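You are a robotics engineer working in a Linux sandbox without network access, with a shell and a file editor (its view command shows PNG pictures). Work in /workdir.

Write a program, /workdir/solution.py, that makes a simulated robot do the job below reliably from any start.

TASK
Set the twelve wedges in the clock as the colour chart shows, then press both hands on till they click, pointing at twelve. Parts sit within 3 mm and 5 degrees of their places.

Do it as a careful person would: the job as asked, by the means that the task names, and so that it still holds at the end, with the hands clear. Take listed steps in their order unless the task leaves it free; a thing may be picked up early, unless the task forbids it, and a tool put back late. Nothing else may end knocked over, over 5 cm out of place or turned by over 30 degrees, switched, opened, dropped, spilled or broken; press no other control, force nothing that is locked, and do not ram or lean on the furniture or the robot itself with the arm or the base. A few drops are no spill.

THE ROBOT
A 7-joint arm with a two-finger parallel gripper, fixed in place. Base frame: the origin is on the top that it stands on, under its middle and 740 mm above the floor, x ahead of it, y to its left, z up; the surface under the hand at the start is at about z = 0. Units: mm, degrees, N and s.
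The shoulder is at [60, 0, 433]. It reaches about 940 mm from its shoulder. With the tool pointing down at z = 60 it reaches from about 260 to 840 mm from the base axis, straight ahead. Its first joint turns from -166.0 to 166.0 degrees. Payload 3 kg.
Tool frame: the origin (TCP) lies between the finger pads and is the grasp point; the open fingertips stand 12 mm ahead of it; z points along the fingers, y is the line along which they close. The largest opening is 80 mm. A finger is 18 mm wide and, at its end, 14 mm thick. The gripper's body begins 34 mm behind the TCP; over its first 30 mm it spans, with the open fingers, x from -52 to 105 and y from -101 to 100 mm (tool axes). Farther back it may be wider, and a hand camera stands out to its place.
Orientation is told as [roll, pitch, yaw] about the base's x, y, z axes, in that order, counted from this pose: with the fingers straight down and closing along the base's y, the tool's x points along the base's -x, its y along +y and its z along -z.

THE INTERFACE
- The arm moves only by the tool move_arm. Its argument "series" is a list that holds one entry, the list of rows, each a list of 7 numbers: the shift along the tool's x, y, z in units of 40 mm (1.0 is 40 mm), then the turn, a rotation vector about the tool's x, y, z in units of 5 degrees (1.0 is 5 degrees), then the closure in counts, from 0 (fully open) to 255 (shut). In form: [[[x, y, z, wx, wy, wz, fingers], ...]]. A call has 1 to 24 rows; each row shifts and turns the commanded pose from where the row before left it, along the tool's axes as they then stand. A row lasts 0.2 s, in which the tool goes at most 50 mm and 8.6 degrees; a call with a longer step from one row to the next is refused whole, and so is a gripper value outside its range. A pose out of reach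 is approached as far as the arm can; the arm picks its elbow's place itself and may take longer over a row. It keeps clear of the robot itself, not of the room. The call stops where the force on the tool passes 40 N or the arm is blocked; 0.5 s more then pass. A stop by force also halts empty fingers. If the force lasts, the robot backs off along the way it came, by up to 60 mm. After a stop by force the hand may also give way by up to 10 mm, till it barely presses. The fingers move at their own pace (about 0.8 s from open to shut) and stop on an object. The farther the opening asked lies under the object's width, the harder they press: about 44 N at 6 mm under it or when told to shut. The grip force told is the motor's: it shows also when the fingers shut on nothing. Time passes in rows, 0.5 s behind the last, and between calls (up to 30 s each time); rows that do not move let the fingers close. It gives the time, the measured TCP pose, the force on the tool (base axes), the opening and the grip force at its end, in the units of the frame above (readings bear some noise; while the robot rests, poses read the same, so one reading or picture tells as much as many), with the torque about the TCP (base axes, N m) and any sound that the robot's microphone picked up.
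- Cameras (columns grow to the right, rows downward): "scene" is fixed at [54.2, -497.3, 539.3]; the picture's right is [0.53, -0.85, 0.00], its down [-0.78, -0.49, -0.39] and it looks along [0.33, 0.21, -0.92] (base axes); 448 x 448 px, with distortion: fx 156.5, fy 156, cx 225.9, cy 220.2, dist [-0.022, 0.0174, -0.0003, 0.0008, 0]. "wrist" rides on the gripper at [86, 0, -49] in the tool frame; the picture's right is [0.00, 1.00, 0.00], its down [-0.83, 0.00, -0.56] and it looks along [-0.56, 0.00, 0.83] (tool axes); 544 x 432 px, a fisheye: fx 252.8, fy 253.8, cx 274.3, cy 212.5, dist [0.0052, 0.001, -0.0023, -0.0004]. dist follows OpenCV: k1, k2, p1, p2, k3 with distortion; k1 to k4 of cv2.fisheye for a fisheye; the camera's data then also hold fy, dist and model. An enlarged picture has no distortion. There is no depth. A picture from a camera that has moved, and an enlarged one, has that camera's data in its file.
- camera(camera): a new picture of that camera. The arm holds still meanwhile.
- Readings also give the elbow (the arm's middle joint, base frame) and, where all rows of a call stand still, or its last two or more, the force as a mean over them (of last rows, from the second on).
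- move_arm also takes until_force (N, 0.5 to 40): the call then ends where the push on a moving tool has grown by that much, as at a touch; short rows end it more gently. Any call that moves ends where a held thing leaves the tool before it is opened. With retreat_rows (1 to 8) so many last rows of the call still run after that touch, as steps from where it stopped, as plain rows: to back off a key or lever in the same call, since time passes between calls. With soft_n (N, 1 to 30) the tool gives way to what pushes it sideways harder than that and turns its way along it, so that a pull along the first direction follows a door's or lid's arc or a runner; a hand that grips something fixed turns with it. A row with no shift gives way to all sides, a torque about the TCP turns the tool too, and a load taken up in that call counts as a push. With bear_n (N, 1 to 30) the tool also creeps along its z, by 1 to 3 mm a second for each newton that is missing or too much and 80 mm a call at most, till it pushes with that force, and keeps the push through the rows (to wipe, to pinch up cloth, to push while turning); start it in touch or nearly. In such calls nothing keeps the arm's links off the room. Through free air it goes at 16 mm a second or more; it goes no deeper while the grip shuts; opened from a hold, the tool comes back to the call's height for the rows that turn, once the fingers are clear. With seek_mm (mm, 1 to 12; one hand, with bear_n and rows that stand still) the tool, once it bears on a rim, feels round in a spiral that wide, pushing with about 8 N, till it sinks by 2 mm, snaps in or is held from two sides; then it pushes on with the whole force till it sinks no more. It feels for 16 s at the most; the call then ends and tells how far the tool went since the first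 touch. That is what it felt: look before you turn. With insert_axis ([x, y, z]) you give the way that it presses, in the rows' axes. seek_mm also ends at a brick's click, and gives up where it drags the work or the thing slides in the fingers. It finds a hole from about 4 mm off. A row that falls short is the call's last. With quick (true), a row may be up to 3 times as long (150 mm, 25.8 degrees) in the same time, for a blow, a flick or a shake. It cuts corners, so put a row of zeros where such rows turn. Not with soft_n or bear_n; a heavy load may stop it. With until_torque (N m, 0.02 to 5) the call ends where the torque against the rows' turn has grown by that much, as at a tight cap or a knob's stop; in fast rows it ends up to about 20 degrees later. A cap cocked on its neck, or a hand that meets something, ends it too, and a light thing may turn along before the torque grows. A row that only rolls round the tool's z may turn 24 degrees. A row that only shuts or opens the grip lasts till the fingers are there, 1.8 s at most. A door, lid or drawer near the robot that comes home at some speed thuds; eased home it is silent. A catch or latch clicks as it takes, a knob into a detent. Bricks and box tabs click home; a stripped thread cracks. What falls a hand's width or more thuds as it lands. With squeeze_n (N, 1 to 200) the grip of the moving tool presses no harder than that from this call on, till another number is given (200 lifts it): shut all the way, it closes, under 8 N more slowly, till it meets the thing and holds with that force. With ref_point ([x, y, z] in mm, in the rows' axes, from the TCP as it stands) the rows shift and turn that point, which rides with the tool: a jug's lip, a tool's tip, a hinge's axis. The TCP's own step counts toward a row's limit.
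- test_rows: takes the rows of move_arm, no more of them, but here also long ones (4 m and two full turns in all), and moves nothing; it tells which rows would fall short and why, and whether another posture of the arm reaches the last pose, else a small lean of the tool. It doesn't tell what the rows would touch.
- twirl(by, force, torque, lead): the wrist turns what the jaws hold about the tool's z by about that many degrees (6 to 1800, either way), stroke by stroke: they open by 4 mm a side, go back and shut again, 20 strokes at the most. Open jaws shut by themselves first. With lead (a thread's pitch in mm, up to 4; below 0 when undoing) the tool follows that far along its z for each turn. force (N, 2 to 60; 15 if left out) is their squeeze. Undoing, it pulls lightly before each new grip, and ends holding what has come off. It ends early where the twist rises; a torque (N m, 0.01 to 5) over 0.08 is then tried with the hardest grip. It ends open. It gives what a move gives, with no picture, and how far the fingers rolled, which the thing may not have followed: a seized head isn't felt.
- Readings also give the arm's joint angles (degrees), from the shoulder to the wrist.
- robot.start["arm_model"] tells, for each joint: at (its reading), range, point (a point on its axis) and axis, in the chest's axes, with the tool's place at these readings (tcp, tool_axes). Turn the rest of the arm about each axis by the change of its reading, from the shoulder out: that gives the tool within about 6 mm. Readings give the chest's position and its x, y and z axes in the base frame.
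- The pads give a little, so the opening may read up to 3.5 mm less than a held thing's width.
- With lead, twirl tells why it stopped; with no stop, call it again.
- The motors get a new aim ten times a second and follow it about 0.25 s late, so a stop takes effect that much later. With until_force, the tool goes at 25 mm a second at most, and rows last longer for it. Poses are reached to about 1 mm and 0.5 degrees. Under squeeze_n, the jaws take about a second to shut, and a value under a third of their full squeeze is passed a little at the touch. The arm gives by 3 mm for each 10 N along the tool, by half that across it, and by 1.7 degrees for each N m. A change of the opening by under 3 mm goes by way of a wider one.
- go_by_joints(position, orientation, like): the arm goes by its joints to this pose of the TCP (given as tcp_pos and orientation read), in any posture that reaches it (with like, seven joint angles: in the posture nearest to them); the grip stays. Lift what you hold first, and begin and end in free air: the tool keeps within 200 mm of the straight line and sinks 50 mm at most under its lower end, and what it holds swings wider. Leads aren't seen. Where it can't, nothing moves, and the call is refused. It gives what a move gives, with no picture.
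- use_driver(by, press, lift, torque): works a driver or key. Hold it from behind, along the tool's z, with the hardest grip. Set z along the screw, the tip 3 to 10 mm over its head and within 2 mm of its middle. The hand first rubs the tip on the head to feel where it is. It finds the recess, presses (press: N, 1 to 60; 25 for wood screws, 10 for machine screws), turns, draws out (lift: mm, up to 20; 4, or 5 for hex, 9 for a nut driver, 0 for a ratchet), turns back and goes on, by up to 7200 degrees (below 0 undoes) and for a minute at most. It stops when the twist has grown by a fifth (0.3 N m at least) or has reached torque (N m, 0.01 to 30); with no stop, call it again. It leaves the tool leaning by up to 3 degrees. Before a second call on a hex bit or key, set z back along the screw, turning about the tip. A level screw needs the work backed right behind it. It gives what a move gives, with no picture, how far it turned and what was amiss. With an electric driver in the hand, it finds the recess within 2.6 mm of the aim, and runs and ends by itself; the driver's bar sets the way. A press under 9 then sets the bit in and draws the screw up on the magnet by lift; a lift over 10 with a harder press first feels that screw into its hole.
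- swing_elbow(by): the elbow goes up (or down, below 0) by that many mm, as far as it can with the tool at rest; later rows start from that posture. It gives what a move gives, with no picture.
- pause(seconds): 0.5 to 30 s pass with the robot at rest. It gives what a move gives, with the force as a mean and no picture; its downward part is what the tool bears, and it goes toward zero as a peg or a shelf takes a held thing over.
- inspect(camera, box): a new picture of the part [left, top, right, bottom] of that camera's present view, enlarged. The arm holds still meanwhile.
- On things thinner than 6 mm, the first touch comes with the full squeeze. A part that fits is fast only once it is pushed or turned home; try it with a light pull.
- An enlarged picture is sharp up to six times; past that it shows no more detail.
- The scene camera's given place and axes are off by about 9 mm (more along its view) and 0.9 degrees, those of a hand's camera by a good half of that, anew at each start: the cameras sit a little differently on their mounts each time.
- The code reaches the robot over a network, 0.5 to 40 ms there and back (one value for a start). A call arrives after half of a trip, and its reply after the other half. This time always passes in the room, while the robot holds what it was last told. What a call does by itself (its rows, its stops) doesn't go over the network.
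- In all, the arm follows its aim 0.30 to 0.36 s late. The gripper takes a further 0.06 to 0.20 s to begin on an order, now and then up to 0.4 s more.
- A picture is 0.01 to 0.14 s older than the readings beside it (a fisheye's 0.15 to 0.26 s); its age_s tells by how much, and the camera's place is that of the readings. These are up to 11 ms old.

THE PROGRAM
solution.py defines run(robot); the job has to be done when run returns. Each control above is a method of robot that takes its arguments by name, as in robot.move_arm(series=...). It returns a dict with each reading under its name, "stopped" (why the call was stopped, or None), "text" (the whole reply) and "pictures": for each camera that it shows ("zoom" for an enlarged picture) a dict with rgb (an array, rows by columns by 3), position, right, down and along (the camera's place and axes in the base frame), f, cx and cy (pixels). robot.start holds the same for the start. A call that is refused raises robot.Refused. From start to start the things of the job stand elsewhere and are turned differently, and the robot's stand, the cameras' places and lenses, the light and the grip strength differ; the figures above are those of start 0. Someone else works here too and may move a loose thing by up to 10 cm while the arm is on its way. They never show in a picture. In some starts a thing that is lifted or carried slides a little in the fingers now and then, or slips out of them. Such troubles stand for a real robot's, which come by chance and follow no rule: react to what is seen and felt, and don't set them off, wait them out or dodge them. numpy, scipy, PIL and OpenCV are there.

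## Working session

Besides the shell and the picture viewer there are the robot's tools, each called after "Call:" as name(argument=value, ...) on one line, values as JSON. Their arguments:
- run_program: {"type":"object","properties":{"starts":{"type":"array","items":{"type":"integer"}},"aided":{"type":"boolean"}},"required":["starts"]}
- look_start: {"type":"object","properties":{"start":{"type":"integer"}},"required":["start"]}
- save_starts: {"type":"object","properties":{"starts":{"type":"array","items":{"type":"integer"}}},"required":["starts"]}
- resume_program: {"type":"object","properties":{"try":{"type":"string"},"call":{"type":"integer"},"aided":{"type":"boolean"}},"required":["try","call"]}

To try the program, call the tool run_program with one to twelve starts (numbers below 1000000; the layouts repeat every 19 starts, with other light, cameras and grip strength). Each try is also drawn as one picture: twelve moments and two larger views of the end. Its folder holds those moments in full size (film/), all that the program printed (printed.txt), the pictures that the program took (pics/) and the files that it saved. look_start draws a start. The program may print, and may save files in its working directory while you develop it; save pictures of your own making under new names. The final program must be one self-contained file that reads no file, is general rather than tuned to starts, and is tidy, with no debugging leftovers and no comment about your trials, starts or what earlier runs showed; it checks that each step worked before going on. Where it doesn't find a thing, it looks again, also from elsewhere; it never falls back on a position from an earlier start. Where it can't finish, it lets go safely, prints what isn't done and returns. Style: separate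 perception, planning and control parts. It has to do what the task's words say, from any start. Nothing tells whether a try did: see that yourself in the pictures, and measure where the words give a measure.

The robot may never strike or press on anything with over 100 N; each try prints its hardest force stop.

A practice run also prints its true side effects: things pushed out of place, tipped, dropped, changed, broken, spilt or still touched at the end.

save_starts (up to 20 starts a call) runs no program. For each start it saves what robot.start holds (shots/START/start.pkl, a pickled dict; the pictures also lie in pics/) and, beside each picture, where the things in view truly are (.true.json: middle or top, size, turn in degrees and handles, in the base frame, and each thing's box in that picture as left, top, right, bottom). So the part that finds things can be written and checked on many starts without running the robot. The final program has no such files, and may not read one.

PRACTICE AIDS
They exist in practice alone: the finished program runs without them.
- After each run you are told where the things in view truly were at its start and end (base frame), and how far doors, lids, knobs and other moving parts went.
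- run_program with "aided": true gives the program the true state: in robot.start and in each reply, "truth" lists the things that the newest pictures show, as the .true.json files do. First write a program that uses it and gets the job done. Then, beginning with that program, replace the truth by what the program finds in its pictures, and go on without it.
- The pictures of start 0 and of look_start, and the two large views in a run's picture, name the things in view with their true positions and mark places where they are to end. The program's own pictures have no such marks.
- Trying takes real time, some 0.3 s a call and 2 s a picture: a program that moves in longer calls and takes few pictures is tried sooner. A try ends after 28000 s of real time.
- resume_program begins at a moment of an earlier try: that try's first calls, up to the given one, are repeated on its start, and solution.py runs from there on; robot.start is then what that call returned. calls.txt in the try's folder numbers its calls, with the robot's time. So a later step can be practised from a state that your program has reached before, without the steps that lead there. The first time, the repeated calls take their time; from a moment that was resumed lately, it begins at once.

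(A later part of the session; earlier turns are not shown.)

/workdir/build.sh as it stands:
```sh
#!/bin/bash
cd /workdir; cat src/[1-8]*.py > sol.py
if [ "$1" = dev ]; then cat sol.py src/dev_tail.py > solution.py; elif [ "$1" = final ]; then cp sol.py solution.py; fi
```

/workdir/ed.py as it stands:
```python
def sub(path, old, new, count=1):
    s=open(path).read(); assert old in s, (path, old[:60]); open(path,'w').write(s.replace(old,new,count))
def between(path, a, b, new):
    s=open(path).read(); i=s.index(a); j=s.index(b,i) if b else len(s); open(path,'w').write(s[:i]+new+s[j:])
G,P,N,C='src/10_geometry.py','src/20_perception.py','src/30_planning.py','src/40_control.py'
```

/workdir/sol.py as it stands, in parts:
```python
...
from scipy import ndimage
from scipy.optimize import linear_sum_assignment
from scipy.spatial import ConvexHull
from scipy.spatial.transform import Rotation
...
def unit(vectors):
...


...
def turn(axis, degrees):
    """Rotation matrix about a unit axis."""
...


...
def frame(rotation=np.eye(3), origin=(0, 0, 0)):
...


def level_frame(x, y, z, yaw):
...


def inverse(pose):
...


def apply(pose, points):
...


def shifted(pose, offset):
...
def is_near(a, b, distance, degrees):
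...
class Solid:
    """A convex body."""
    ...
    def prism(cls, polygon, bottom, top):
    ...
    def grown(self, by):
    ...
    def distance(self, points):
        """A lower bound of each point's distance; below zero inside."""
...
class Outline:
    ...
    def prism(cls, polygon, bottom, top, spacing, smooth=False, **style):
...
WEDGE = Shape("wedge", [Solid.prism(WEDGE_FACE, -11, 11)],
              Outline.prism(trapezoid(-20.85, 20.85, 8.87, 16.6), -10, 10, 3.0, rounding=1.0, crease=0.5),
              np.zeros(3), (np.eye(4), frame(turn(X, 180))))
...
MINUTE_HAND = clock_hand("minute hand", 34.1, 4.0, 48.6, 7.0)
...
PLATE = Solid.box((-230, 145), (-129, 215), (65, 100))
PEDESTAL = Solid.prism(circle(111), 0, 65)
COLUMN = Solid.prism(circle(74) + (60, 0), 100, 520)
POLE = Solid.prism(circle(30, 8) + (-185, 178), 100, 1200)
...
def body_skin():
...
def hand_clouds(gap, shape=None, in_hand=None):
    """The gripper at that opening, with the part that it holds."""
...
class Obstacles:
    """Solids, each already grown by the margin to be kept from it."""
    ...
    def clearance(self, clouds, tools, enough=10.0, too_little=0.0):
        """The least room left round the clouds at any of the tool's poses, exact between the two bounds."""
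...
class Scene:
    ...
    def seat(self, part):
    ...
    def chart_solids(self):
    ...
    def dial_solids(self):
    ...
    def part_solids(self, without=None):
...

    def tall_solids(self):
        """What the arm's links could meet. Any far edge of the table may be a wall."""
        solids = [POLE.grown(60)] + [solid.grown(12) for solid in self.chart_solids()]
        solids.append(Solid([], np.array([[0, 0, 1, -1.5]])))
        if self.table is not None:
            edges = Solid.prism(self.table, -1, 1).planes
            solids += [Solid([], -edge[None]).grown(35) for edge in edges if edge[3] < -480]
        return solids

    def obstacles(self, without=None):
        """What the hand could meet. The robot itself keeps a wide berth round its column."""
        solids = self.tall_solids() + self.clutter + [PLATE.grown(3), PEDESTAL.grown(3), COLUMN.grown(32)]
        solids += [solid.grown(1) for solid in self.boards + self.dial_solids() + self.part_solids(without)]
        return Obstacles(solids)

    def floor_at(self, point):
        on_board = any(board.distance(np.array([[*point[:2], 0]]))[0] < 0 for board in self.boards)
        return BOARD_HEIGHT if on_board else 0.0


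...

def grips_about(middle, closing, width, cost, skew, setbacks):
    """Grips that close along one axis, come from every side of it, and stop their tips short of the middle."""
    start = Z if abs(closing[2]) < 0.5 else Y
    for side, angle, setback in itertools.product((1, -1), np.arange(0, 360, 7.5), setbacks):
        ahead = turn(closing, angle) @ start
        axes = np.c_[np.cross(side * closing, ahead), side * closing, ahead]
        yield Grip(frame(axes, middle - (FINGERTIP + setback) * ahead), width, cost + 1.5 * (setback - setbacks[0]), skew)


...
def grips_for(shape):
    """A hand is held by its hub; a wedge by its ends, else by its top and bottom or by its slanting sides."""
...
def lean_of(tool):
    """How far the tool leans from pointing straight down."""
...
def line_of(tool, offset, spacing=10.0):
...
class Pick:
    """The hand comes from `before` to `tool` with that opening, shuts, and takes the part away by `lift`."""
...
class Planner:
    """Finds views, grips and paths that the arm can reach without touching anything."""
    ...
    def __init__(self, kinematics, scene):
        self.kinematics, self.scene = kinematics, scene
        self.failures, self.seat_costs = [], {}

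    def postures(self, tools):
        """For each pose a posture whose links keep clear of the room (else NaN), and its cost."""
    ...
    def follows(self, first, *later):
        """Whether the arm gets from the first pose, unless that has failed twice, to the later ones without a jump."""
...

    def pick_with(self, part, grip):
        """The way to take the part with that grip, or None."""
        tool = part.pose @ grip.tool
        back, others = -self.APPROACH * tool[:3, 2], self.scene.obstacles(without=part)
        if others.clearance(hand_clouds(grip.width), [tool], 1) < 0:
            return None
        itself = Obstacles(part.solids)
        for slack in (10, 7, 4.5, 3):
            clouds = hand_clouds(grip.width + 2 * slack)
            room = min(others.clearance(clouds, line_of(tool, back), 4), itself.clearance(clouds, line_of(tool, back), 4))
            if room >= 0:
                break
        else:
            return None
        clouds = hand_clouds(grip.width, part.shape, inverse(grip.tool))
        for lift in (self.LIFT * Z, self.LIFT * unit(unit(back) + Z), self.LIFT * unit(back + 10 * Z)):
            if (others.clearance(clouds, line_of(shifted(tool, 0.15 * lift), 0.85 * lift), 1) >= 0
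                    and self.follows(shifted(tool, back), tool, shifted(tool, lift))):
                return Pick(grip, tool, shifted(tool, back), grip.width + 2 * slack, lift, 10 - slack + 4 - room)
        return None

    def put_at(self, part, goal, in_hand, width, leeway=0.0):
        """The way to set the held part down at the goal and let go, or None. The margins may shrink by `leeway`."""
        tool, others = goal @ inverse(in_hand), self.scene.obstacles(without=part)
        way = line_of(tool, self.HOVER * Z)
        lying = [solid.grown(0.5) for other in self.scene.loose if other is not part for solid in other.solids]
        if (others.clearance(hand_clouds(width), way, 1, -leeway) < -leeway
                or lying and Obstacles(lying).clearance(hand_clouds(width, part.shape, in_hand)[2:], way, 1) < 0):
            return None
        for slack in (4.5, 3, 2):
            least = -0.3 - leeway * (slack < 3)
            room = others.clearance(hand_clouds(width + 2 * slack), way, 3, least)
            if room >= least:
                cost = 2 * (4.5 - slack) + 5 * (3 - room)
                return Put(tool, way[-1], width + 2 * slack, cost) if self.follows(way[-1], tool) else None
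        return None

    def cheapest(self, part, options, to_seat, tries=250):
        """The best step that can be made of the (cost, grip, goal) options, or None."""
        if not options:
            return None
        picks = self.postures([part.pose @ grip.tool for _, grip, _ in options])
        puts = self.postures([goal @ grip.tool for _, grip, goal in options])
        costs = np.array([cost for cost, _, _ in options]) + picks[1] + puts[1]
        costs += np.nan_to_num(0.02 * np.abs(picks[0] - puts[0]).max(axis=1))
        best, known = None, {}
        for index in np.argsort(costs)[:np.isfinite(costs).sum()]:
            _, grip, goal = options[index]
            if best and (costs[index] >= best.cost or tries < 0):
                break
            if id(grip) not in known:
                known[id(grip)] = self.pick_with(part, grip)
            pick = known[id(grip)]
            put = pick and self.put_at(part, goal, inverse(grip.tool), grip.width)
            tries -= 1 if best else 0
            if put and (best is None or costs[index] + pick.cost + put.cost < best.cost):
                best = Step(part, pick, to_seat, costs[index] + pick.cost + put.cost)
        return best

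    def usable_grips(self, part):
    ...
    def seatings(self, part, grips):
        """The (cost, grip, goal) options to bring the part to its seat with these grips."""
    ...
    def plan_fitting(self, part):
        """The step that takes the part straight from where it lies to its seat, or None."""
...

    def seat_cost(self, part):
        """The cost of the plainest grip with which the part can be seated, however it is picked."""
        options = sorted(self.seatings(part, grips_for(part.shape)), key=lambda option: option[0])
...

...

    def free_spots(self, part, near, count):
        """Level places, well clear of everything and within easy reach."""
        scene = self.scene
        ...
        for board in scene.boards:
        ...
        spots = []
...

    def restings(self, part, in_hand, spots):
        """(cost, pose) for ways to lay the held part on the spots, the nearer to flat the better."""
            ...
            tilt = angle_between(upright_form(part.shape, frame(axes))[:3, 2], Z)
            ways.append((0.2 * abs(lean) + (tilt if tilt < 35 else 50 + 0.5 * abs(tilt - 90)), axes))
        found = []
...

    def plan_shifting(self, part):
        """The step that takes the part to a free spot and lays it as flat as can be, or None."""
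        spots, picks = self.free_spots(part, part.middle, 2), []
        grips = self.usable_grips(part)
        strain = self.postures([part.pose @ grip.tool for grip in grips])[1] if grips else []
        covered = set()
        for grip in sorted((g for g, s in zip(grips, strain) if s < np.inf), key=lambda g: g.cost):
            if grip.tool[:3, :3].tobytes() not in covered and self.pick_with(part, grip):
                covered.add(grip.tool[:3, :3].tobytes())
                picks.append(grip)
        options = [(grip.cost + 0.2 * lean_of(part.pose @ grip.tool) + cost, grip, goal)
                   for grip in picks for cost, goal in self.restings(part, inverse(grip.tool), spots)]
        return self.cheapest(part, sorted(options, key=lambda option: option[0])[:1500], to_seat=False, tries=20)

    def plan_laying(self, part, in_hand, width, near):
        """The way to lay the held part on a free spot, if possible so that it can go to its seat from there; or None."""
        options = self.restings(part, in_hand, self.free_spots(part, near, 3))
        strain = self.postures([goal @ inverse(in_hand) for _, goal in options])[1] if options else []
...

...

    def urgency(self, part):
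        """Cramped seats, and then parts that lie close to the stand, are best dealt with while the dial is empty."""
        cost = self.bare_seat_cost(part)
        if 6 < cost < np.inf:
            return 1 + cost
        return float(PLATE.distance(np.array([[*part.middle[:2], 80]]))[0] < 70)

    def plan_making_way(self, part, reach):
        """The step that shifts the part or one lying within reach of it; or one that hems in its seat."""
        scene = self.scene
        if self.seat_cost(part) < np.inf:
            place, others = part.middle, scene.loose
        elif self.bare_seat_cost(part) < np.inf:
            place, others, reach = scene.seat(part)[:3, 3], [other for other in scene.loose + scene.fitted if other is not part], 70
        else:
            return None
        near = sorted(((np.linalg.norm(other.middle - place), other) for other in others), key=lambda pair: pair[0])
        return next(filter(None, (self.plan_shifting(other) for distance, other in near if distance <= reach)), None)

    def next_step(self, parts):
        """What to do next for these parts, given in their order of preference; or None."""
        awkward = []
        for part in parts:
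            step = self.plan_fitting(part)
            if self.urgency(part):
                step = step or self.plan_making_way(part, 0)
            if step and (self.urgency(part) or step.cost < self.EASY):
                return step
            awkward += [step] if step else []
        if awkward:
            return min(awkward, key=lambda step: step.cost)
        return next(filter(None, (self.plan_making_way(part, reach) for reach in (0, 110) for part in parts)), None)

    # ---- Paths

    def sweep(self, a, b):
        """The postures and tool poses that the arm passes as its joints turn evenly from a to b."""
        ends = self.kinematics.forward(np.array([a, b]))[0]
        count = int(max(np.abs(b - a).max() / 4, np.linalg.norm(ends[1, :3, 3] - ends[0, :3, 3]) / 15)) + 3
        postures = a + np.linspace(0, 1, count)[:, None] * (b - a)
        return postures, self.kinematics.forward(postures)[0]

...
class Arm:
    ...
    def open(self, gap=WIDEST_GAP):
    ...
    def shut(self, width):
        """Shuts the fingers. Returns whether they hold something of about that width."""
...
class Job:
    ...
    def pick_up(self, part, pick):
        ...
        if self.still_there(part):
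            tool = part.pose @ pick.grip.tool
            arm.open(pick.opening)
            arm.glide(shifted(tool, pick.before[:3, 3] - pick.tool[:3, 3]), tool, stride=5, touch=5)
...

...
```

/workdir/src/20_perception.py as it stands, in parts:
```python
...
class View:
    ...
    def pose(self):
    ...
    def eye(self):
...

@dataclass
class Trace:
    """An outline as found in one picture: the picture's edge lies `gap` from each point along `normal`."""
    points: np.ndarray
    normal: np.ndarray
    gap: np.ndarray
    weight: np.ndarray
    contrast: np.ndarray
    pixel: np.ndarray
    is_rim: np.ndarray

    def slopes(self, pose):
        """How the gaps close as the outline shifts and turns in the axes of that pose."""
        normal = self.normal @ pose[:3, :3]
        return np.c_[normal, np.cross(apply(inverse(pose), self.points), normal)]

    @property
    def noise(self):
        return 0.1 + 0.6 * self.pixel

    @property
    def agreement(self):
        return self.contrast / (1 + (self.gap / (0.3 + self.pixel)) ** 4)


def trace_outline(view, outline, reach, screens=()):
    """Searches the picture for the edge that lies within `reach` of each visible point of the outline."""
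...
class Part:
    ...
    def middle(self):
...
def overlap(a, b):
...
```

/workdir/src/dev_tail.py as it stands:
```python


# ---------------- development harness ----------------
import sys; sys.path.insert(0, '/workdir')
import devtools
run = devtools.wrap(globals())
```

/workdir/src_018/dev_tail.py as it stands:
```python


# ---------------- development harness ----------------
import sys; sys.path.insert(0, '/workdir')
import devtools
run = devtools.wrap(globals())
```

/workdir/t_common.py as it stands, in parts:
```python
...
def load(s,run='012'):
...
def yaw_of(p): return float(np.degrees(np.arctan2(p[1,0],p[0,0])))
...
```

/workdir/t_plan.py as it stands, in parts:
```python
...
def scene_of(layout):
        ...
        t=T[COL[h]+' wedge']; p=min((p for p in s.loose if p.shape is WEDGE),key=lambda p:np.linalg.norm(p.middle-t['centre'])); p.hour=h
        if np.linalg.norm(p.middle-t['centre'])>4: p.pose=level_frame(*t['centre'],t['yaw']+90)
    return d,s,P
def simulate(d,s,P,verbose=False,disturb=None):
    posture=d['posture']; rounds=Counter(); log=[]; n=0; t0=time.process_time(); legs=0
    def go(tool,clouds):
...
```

```bash
cd /workdir && cat > t_y.py <<'EOF'
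from t_common import *
import re
out=pickle.load(open('runs/022_start19/probe.pkl','rb'))
print(out[0][-1][:900]); print(out[-2][-1][:900])
for cam,lean,y,az,poses,text in out:
    m=re.findall(r'rows? (\d+)',text); i=int(m[0])-1 if m else None
    if i is None or i<2: print(cam,lean,y,az,text[:200]); continue
    p=poses[i-1]; pts=apply(p,body_skin()); r=np.hypot(pts[:,0]-60,pts[:,1]); hi=pts[:,2]>100
    k=np.where(hi,r,999).argmin()
    print(cam,lean,y,az,'last ok x',p[0,3],'plate %.1f'%PLATE.distance(pts).min(),'col r %.1f at z %.0f tool'%(r[k],pts[k,2]),body_skin()[k].round())
EOF
python t_y.py
```

```text
would fall short: row 2, 3, 4, 5, 6, 7, 8, 9, 10, 11, 12, 13, 14, 15, 16, 17, 18, 19, 20, 21, 22, 23, 24 (row 2: joint 3, 4, 7 at its end (1 is at the shoulder); short by 89.0 mm and 0.0 degrees; no clear posture reaches the last pose from here)
every row is in reach
1 15 0 0 would fall short: row 2, 3, 4, 5, 6, 7, 8, 9, 10, 11, 12, 13, 14, 15, 16, 17, 18, 19, 20, 21, 22, 23, 24 (row 2: joint 3, 4, 7 at its end (1 is at the shoulder); short by 89.0 mm and 0.0 degrees; no c
1 15 -60 0 would fall short: row 2, 3, 4, 5, 6, 7, 8, 9, 10, 11, 12, 13, 14, 15, 16, 17, 18, 19, 20, 21, 22, 23, 24 (row 2: joint 1, 4, 7 at its end (1 is at the shoulder); short by 89.0 mm and 0.0 degrees; no c
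1 15 -60 -20 would fall short: row 2, 3, 4, 5, 6, 7, 8, 9, 10, 11, 12, 13, 14, 15, 16, 17, 18, 19, 20, 21, 22, 23, 24 (row 2: joint 1, 3, 7 at its end (1 is at the shoulder); short by 88.0 mm and 0.0 degrees; no c
1 22 0 0 last ok x 180.0 plate 3.6 col r 96.3 at z 102 tool [-52.   1. -65.]
1 22 -60 0 last ok x 180.0 plate 3.6 col r 105.9 at z 101 tool [-52. -15. -64.]
1 22 -60 -20 last ok x 185.0 plate 5.4 col r 113.9 at z 101 tool [-52. -15. -64.]
1 30 0 0 last ok x 170.0 plate 2.5 col r 95.7 at z 101 tool [-52.  -1. -61.]
1 30 -60 0 last ok x 170.0 plate 2.5 col r 105.6 at z 101 tool [-52. -15. -61.]
1 30 -60 -20 last ok x 175.0 plate 3.7 col r 114.1 at z 101 tool [-52. -15. -61.]
1 38 0 0 last ok x 160.0 plate 1.7 col r 96.8 at z 102 tool [-52.  -1. -61.]
1 38 -60 0 last ok x 160.0 plate 1.7 col r 106.6 at z 102 tool [-52. -15. -61.]
1 38 -60 -20 last ok x 165.0 plate 2.4 col r 115.9 at z 102 tool [-52. -15. -61.]
1 46 0 0 last ok x 150.0 plate 1.2 col r 98.0 at z 102 tool [-52.  -1. -61.]
1 46 -60 0 last ok x 150.0 plate 1.2 col r 107.7 at z 102 tool [-52. -15. -61.]
1 46 -60 -20 last ok x 160.0 plate 4.7 col r 122.5 at z 102 tool [-52. -15. -61.]
-1 30 0 0 last ok x 215.0 plate 7.7 col r 84.7 at z 112 tool [106.   1. -43.]
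-1 30 -60 0 last ok x 200.0 plate 3.0 col r 83.0 at z 112 tool [106.  15. -43.]
-1 30 -60 -20 last ok x 200.0 plate 2.6 col r 81.8 at z 112 tool [106.   7. -43.]
-1 38 0 0 last ok x 200.0 plate 12.5 col r 83.0 at z 121 tool [106.   1. -43.]
-1 38 -60 0 last ok x 185.0 plate 4.7 col r 81.5 at z 121 tool [106.  15. -43.]
-1 38 -60 -20 last ok x 185.0 plate 4.1 col r 80.9 at z 121 tool [106.  12. -43.]
-1 46 0 0 last ok x 185.0 plate 13.3 col r 82.3 at z 128 tool [106.   1. -43.]
-1 46 -60 0 last ok x 170.0 plate 4.9 col r 81.0 at z 128 tool [106.  15. -43.]
-1 46 -60 -20 last ok x 170.0 plate 3.8 col r 81.3 at z 128 tool [106.  15. -43.]
-1 54 0 0 last ok x 170.0 plate 13.7 col r 82.5 at z 133 tool [106.   1. -43.]
-1 54 -60 0 last ok x 150.0 plate 1.9 col r 77.0 at z 133 tool [106.  15. -43.]
-1 54 -60 -20 last ok x 150.0 plate -0.5 col r 78.3 at z 133 tool [106.  15. -43.]
-1 62 0 0 last ok x 155.0 plate 11.4 col r 83.2 at z 136 tool [106.   1. -43.]
-1 62 -60 0 every row is in reach
-1 62 -60 -20 every row is in reach
```

```bash
cd /workdir
cat > e3.py <<'EOF'
from ed import *
sub(G,"from scipy.optimize import linear_sum_assignment\n","from scipy.optimize import linear_sum_assignment, minimize\n")
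between(N,"    def tall_solids(self):","    def floor_at(",'''    def tall_solids(self):
        """What the arm's links could meet. Any far edge of the table may be a wall, with things hung on it higher up."""
        solids = [POLE.grown(60), Solid([], np.array([[0, 0, 1, -1.5]]))] + [solid.grown(10) for solid in self.chart_solids()]
        for edge in [] if self.table is None else Solid.prism(self.table, -1, 1).planes:
            if edge[3] < -480:
                solids += [Solid([], -edge[None]).grown(8), Solid([], np.array([-edge, [0, 0, -1, 305]])).grown(35)]
        return solids

    def obstacles(self, without=None, straight=False):
        """What the hand could meet. Save in straight moves, the robot itself keeps a wide berth round its column."""
        solids = self.tall_solids() + self.clutter + [PLATE.grown(3), PEDESTAL.grown(3), COLUMN.grown(8 if straight else 32)]
        solids += [solid.grown(1) for solid in self.boards + self.dial_solids() + self.part_solids(without)]
        return Obstacles(solids)

''')
between(N,"@dataclass\nclass Grip:","def grips_about(",'''@dataclass
class Grip:
    """Where the tool is in a part's frame, how wide the part is there, how poor a hold it is and how squarely it holds.

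    The tool may come `askew` to the part, which then squares up as the fingers shut.
    """
    tool: np.ndarray
    width: float
    cost: float
    skew: float
    askew: np.ndarray = field(default_factory=frame)

    def tool_on(self, part):
        return part.pose @ self.tool @ self.askew

    def eased(self, shape, amounts):
        """This grip, moved along the tool's x and z and turned about its three axes, each by a share of what is safe."""
        x, z, *turns = amounts * ([5, 1.5, 15, 8, 10] if shape is WEDGE else [5, 1.5, 18, 8, 12])
        pivot = frame(origin=apply(inverse(self.tool), shape.middle))
        square = pivot @ frame(turn(Y, turns[1]), (x, 0, z)) @ inverse(pivot)
        askew = pivot @ frame(turn(X, turns[0]) @ turn(Z, turns[2])) @ inverse(pivot)
        skew = max(self.skew, np.hypot(turns[0], turns[2]) / 3)
        return Grip(self.tool @ square, self.width, self.cost + 10 * amounts @ amounts, skew, askew)


''')
between(N,"    def pick_with(self, part, grip):","    def put_at(",'''    def pick_with(self, part, grip):
        """The way to take the part with that grip, or None."""
        tool = grip.tool_on(part)
        back, others = -self.APPROACH * tool[:3, 2], self.scene.obstacles(without=part, straight=True)
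        if others.clearance(hand_clouds(grip.width), [tool], 1) < 0:
            return None
        itself = Obstacles(part.solids)
        for slack in (10, 7, 4.5, 3):
            clouds = hand_clouds(grip.width + 2 * slack)
            room = min(others.clearance(clouds, line_of(tool, back), 4), itself.clearance(clouds, line_of(tool, back), 4))
            if room >= 0:
                break
        else:
            return None
        clouds, around = hand_clouds(grip.width, part.shape, inverse(tool) @ part.pose), self.scene.obstacles(without=part)
        for lift in (self.LIFT * Z, self.LIFT * unit(unit(back) + Z), self.LIFT * unit(back + 10 * Z)):
            if (others.clearance(clouds, line_of(shifted(tool, 0.15 * lift), 0.85 * lift), 1) >= 0
                    and around.clearance(clouds, [shifted(tool, back), shifted(tool, lift)], 1) >= 0
                    and self.follows(shifted(tool, back), tool, shifted(tool, lift))):
                return Pick(grip, tool, shifted(tool, back), grip.width + 2 * slack, lift, 10 - slack + 4 - room)
        return None

    def eased_grips(self, part, grips):
        """The grips that miss by the least, each eased to where it has the most room."""
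        others, itself = self.scene.obstacles(without=part, straight=True), Obstacles(part.solids)

        def room(grip):
            tool, clouds = grip.tool_on(part), hand_clouds(grip.width + 9)
            way = line_of(tool, -self.APPROACH * tool[:3, 2], 28)
            rooms = [others.clearance(clouds, way, 4, -30), itself.clearance(clouds, way, 3, -30) + 1]
            if part.shape is not WEDGE:
                rooms.append(Obstacles(part.solids[1:]).clearance(hand_clouds(grip.width), [tool], 4, -30))
            return min(rooms)

        def best_ease(grip):
            def cost(angles):
                return 0.3 * np.sum(np.sin(angles) ** 2) - room(grip.eased(part.shape, np.sin(angles)))
            options = {"initial_simplex": 0.7 * np.eye(6, 5), "maxfev": 120}
            return grip.eased(part.shape, np.sin(minimize(cost, np.zeros(5), method="Nelder-Mead", options=options).x))

        distinct = []
        for grip in sorted(grips, key=lambda grip: -room(grip)):
            if len(distinct) < 8 and not any(is_near(grip.tool, other.tool, 99, 14) for other in distinct):
                distinct.append(grip)
        return [best_ease(grip) for grip in distinct]

''')
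sub(N,"        picks = self.postures([part.pose @ grip.tool for _, grip, _ in options])","        picks = self.postures([grip.tool_on(part) for _, grip, _ in options])")
between(N,"    def seat_cost(self, part):","    def free_spots(",'''    def plainest_seating(self, part):
        """The cost of the plainest grip with which the part can be seated, however it is picked, and the way to do it."""
        for cost, grip, goal in sorted(self.seatings(part, grips_for(part.shape)), key=lambda option: option[0]):
            put = self.put_at(part, goal, inverse(grip.tool), grip.width)
            if put:
                return cost, put
        return np.inf, None

    def without_parts(self):
        return Planner(self.kinematics, replace(self.scene, loose=[], fitted=[]))

    def bare_seating(self, part):
        """The same with no other part about."""
        key = part.name, *(self.scene.seat(part)[:2, 3] // 10)
        if key not in self.bare_seatings:
            self.bare_seatings[key] = self.without_parts().plainest_seating(part)
        return self.bare_seatings[key]

''')
sub(N,"        self.failures, self.seat_costs = [], {}","        self.failures, self.bare_seatings, self.hemmed_in = [], {}, set()")
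sub(N,"(tilt if tilt < 35 else","(tilt if tilt < (40 if part.shape is WEDGE else 30) else")
between(N,"    def plan_shifting(self, part):","    def plan_laying(",'''    def plan_shifting(self, part):
        """The step that takes the part to a free spot and lays it as flat as can be, or None."""
        grips = self.usable_grips(part)
        strain = self.postures([grip.tool_on(part) for grip in grips])[1] if grips else []
        grips = [grip for grip, cost in zip(grips, strain) if cost < np.inf]
        return self.shifting_with(part, grips) or self.shifting_with(part, self.eased_grips(part, grips))

    def shifting_with(self, part, grips):
        spots, chosen = self.free_spots(part, part.middle, 2), {}
        for grip in sorted(grips, key=lambda grip: grip.cost):
            if grip.tool[:3, :3].tobytes() not in chosen and self.pick_with(part, grip):
                chosen[grip.tool[:3, :3].tobytes()] = grip
        options = [(grip.cost + 0.2 * lean_of(grip.tool_on(part)) + cost, grip, goal)
                   for grip in chosen.values() for cost, goal in self.restings(part, inverse(grip.tool), spots)]
        return self.cheapest(part, sorted(options, key=lambda option: option[0])[:1500], to_seat=False, tries=20)

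''')
between(N,"    def urgency(self, part):","    # ---- Paths",'''    def urgency(self, part):
        """Cramped seats, and then parts that lie close to the stand, are best dealt with while the dial is empty."""
        cost = self.bare_seating(part)[0]
        by_stand = PLATE.distance(np.array([[*part.middle[:2], 80]]))[0] < 70
        return 100 * (part in self.hemmed_in) + (1 + cost if 6 < cost < np.inf else by_stand)

    def plan_making_way(self, part):
        """The step that shifts the part, or another that is in the way of taking it or of seating it; or None."""
        if self.plainest_seating(part)[1]:
            step = self.plan_shifting(part)
            if step:
                return step
            step = self.without_parts().plan_shifting(part)
            way = step and (step.pick.opening, [step.pick.tool, step.pick.before, shifted(step.pick.tool, step.pick.lift)])
        else:
            put = self.bare_seating(part)[1]
            way = put and (put.opening, [put.tool, put.above])
        others = self.scene.loose + (self.scene.fitted if part.shape is WEDGE else [])
        for other in sorted(others, key=lambda other: other in self.scene.fitted) if way else ():
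            in_the_way = Obstacles(other.solids).clearance(hand_clouds(way[0]), way[1], 4) < 3
            in_the_seat = overlap(other, replace(part, pose=self.scene.seat(part)))
            step = other is not part and (in_the_way or in_the_seat) and self.plan_shifting(other)
            if step:
                self.hemmed_in.add(part)
                return step
        return None

    def next_step(self, parts):
        """What to do next for these parts, given in their order of preference; or None."""
        awkward = []
        for part in parts:
            step = self.plan_fitting(part)
            if self.urgency(part):
                step = step or self.plan_making_way(part)
            if step and (self.urgency(part) or step.cost < self.EASY):
                return step
            awkward += [step] if step else []
        if awkward:
            return min(awkward, key=lambda step: step.cost)
        return next(filter(None, (self.plan_making_way(part) for part in parts if not self.urgency(part))), None)

''')
sub(C,"            tool = part.pose @ pick.grip.tool\n","            tool = pick.grip.tool_on(part)\n")
sub('t_plan.py',"        if np.linalg.norm(p.middle-t['centre'])>4: p.pose=level_frame(*t['centre'],t['yaw']+90)\n","        if np.linalg.norm(p.middle-t['centre'])>4: p.pose=level_frame(*t['centre'],t['yaw']+90)\n    if layout==12:\n        p=[p for p in s.loose if p.shape is MINUTE_HAND][0]; p.pose=level_frame(*p.pose[:2,3],8,yaw_of(p.pose))\n")
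EOF
python e3.py && ./build.sh && export OMP_NUM_THREADS=1 OPENBLAS_NUM_THREADS=1; (timeout 570 python t_plan.py 14 8 0 2 4 6 10 12 16 18 > v/p0.txt 2>&1 &  timeout 570 python t_plan.py 5 7 1 3 9 11 13 15 17 > v/p1.txt 2>&1; wait); sort -n v/p0.txt v/p1.txt
```

```text
0 True 19s 7[46 38>37] 2 3 4 5 6 8 9 10 11 12 1[30 15>15] h m
1 True 37s 8s[61 30>30] shift7[15 w44 l30 t0 up1.0] 7s[74 22>23] 12[39 38>37] 1 2 3 4 5 6 9 10 11s[81 7>8] h m
2 True 30s 6s[55 0>0] 7s[76 7>8] 5[37 30>30] 1[33 30>30] 3 4 8 9 10 11 12 2s[50 0>0] h m
3 True 21s 1 2 3 6 7 5 8 9 11 12 4[29 23>22] 10[40 23>38] h m
4 True 24s 5s[44 0>0] 7s[83 31>45] 1 2 3 4 6 8 9 10 11 12s[70 30>30] h[30 2>23] m
5 True 30s 6s[48 8>8] 5[45 30>30] shift7[45 w44 l45 t1 up1.0] 1 2 3 4 7 8 9 10 11 12 h m
6 True 19s 4s[56 23>23] 5[37 37>37] 7s[62 30>30] 11s[65 30>30] 1 2 3 6 8 9 10 12 h[35 10>23] m
7 True 20s 7s[60 30>30] 12[32 30>30] 1 2 3 4 5 6 8 9 10 11 h m[41 8>7]
8 True 62s 6s[56 8>22] 5s[81 30>15] 12[39 38>38] 1 4 7 9 10 11[33 23>22] 8s[58 0>0] 3 2s[61 13>0] shifth[67 w18 l10 t1 up1.0] h m
9 True 20s 5s[60 0>0] 7s[63 30>30] 1 3 4 6 8 9 10 11 12 2[36 15>15] h m
10 True 40s shift1[47 w35 l38 t0 up1.0] 1s[80 15>15] 2s[72 8>8] 3 4 5 6 7 8 9 10 11 12[29 7>8] h m
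11 True 28s shift4[67 w36 l41 t0 up1.0] 1 3 4 5 6 7 9 10 11 12 8[30 23>23] 2s[72 23>23] h m[42 15>15]
12 True 48s shift12[30 w44 l33 t8 up1.0] 12s[60 23>22] 11s[77 30>30] shift7[69 w36 l46 t8 up1.0] 1 3 4 5 6 7 8 9 10 2s[66 0>0] h m
13 True 40s shift1[14 w44 l30 t0 up1.0] 1s[60 23>23] 3 4 5 6 7 8 9 11 12 2[34 0>0] 10[39 15>15] h m
14 True 52s 5s[61 30>30] shift6[10 w44 l8 t0 up1.0] 6s[72 0>0] shift7[58 w44 l53 t7 up1.0] shift12[37 w44 l40 t0 up1.0] 1 2 3 7 8 9 10 4 12 11[39 30>30] h m
15 True 37s 5s[64 8>7] 6[43 45>45] 1 2 3 4 8 9 10 11[28 23>22] 12[31 0>0] shift7[17 w44 l30 t0 up1.0] 7 h m
16 True 40s 6s[57 0>0] 5[36 30>30] shift7[24 w44 l45 t0 up1.0] 12[29 8>7] 1 3 4 7 8 9 10 11 2s[61 18>8] h m
17 True 41s 1 3 5 6 7 9 10 11 12 8[36 30>30] 4[39 15>15] 2s[70 22>23] h m
18 True 31s 5s[56 0>0] 6s[72 9>22] 12s[80 25>37] 1 3 4 7 8 9 10 11 2s[56 0>0] h m
```

```bash
cd /workdir && echo '{}' > dev.json && ./build.sh dev && cp -r src src_023 && cat tv.py
```

```text
"""compact trace: python tv.py run [from [to]]; -a for all lines"""
import sys,re
a=[x for x in sys.argv[1:] if x!='-a']; full='-a' in sys.argv
lo=int(a[1]) if len(a)>1 else 0; hi=int(a[2]) if len(a)>2 else 10**9
out=[]
for l in open(f'runs/{a[0]}/trace.txt'):
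    m=re.match(r'\s*(\d+)\s+(\d+)\s+(\d+) (.*)',l)
    if not m: out.append(l.rstrip()); continue
    n,t=int(m[1]),m[4].strip()
    if not lo<=n<=hi: continue
    t=re.sub(r'\s+',' ',t).replace('[ ','[').replace(' ]',']')
    if not full:
        sc=re.search(r'Fit\(([\d.]+),(\d+)',t)
        if t.startswith(('>search','<search','>look_for','<back_off','<pick_up True','<sort_out','<shut True','>feel')): continue
        if t.startswith('~move_arm') and 'touch' in t and 'heard' not in t: continue
        if t.startswith('<fit_dial') and (float(sc[1])>.8 or int(sc[2])<20): continue
        if t.startswith('<fit_resting') and float(sc[1])>.75: continue
        if t.startswith('<fit_held'):
            d=[abs(float(x)) for x in re.search(r'd\[(.*)\]',t)[1].split()]
            if float(sc[1])>.82 and max(d)<1.5: continue
        if t.startswith('<lower_into'):
            e=[float(x) for x in re.search(r'err\[(.*?)\]',t)[1].split()]
            if e[2]<1.5: continue
        if t.startswith('<settle True'): continue
        if t.startswith('<check_seated') and 'True' in t: out[-1]+=' OK'; continue
        if t.startswith('<find_parts'): t='<found '+' '.join(re.findall(r'(\w{3})\[[^\]]*\]t\d+s0(\.\d+)',t).__iter__().__class__ and [x+y for x,y in re.findall(r'(\w{3})\[[^\]]*\]t\d+s0(\.\d+)',t)]); out[-1]+=' '+t; continue
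        if t.startswith('<next_step'): pend=t.split('seat=')[1].replace('True cost ','c').replace('False cost ','SHIFT c'); continue
        if t.startswith('>pick_up'): t+=' '+globals().get('pend','')
        t=t.replace('>pick_up ','').replace('Pick','')
    out.append(f'{n} {t}'[:230])
print('\n'.join(out))
```

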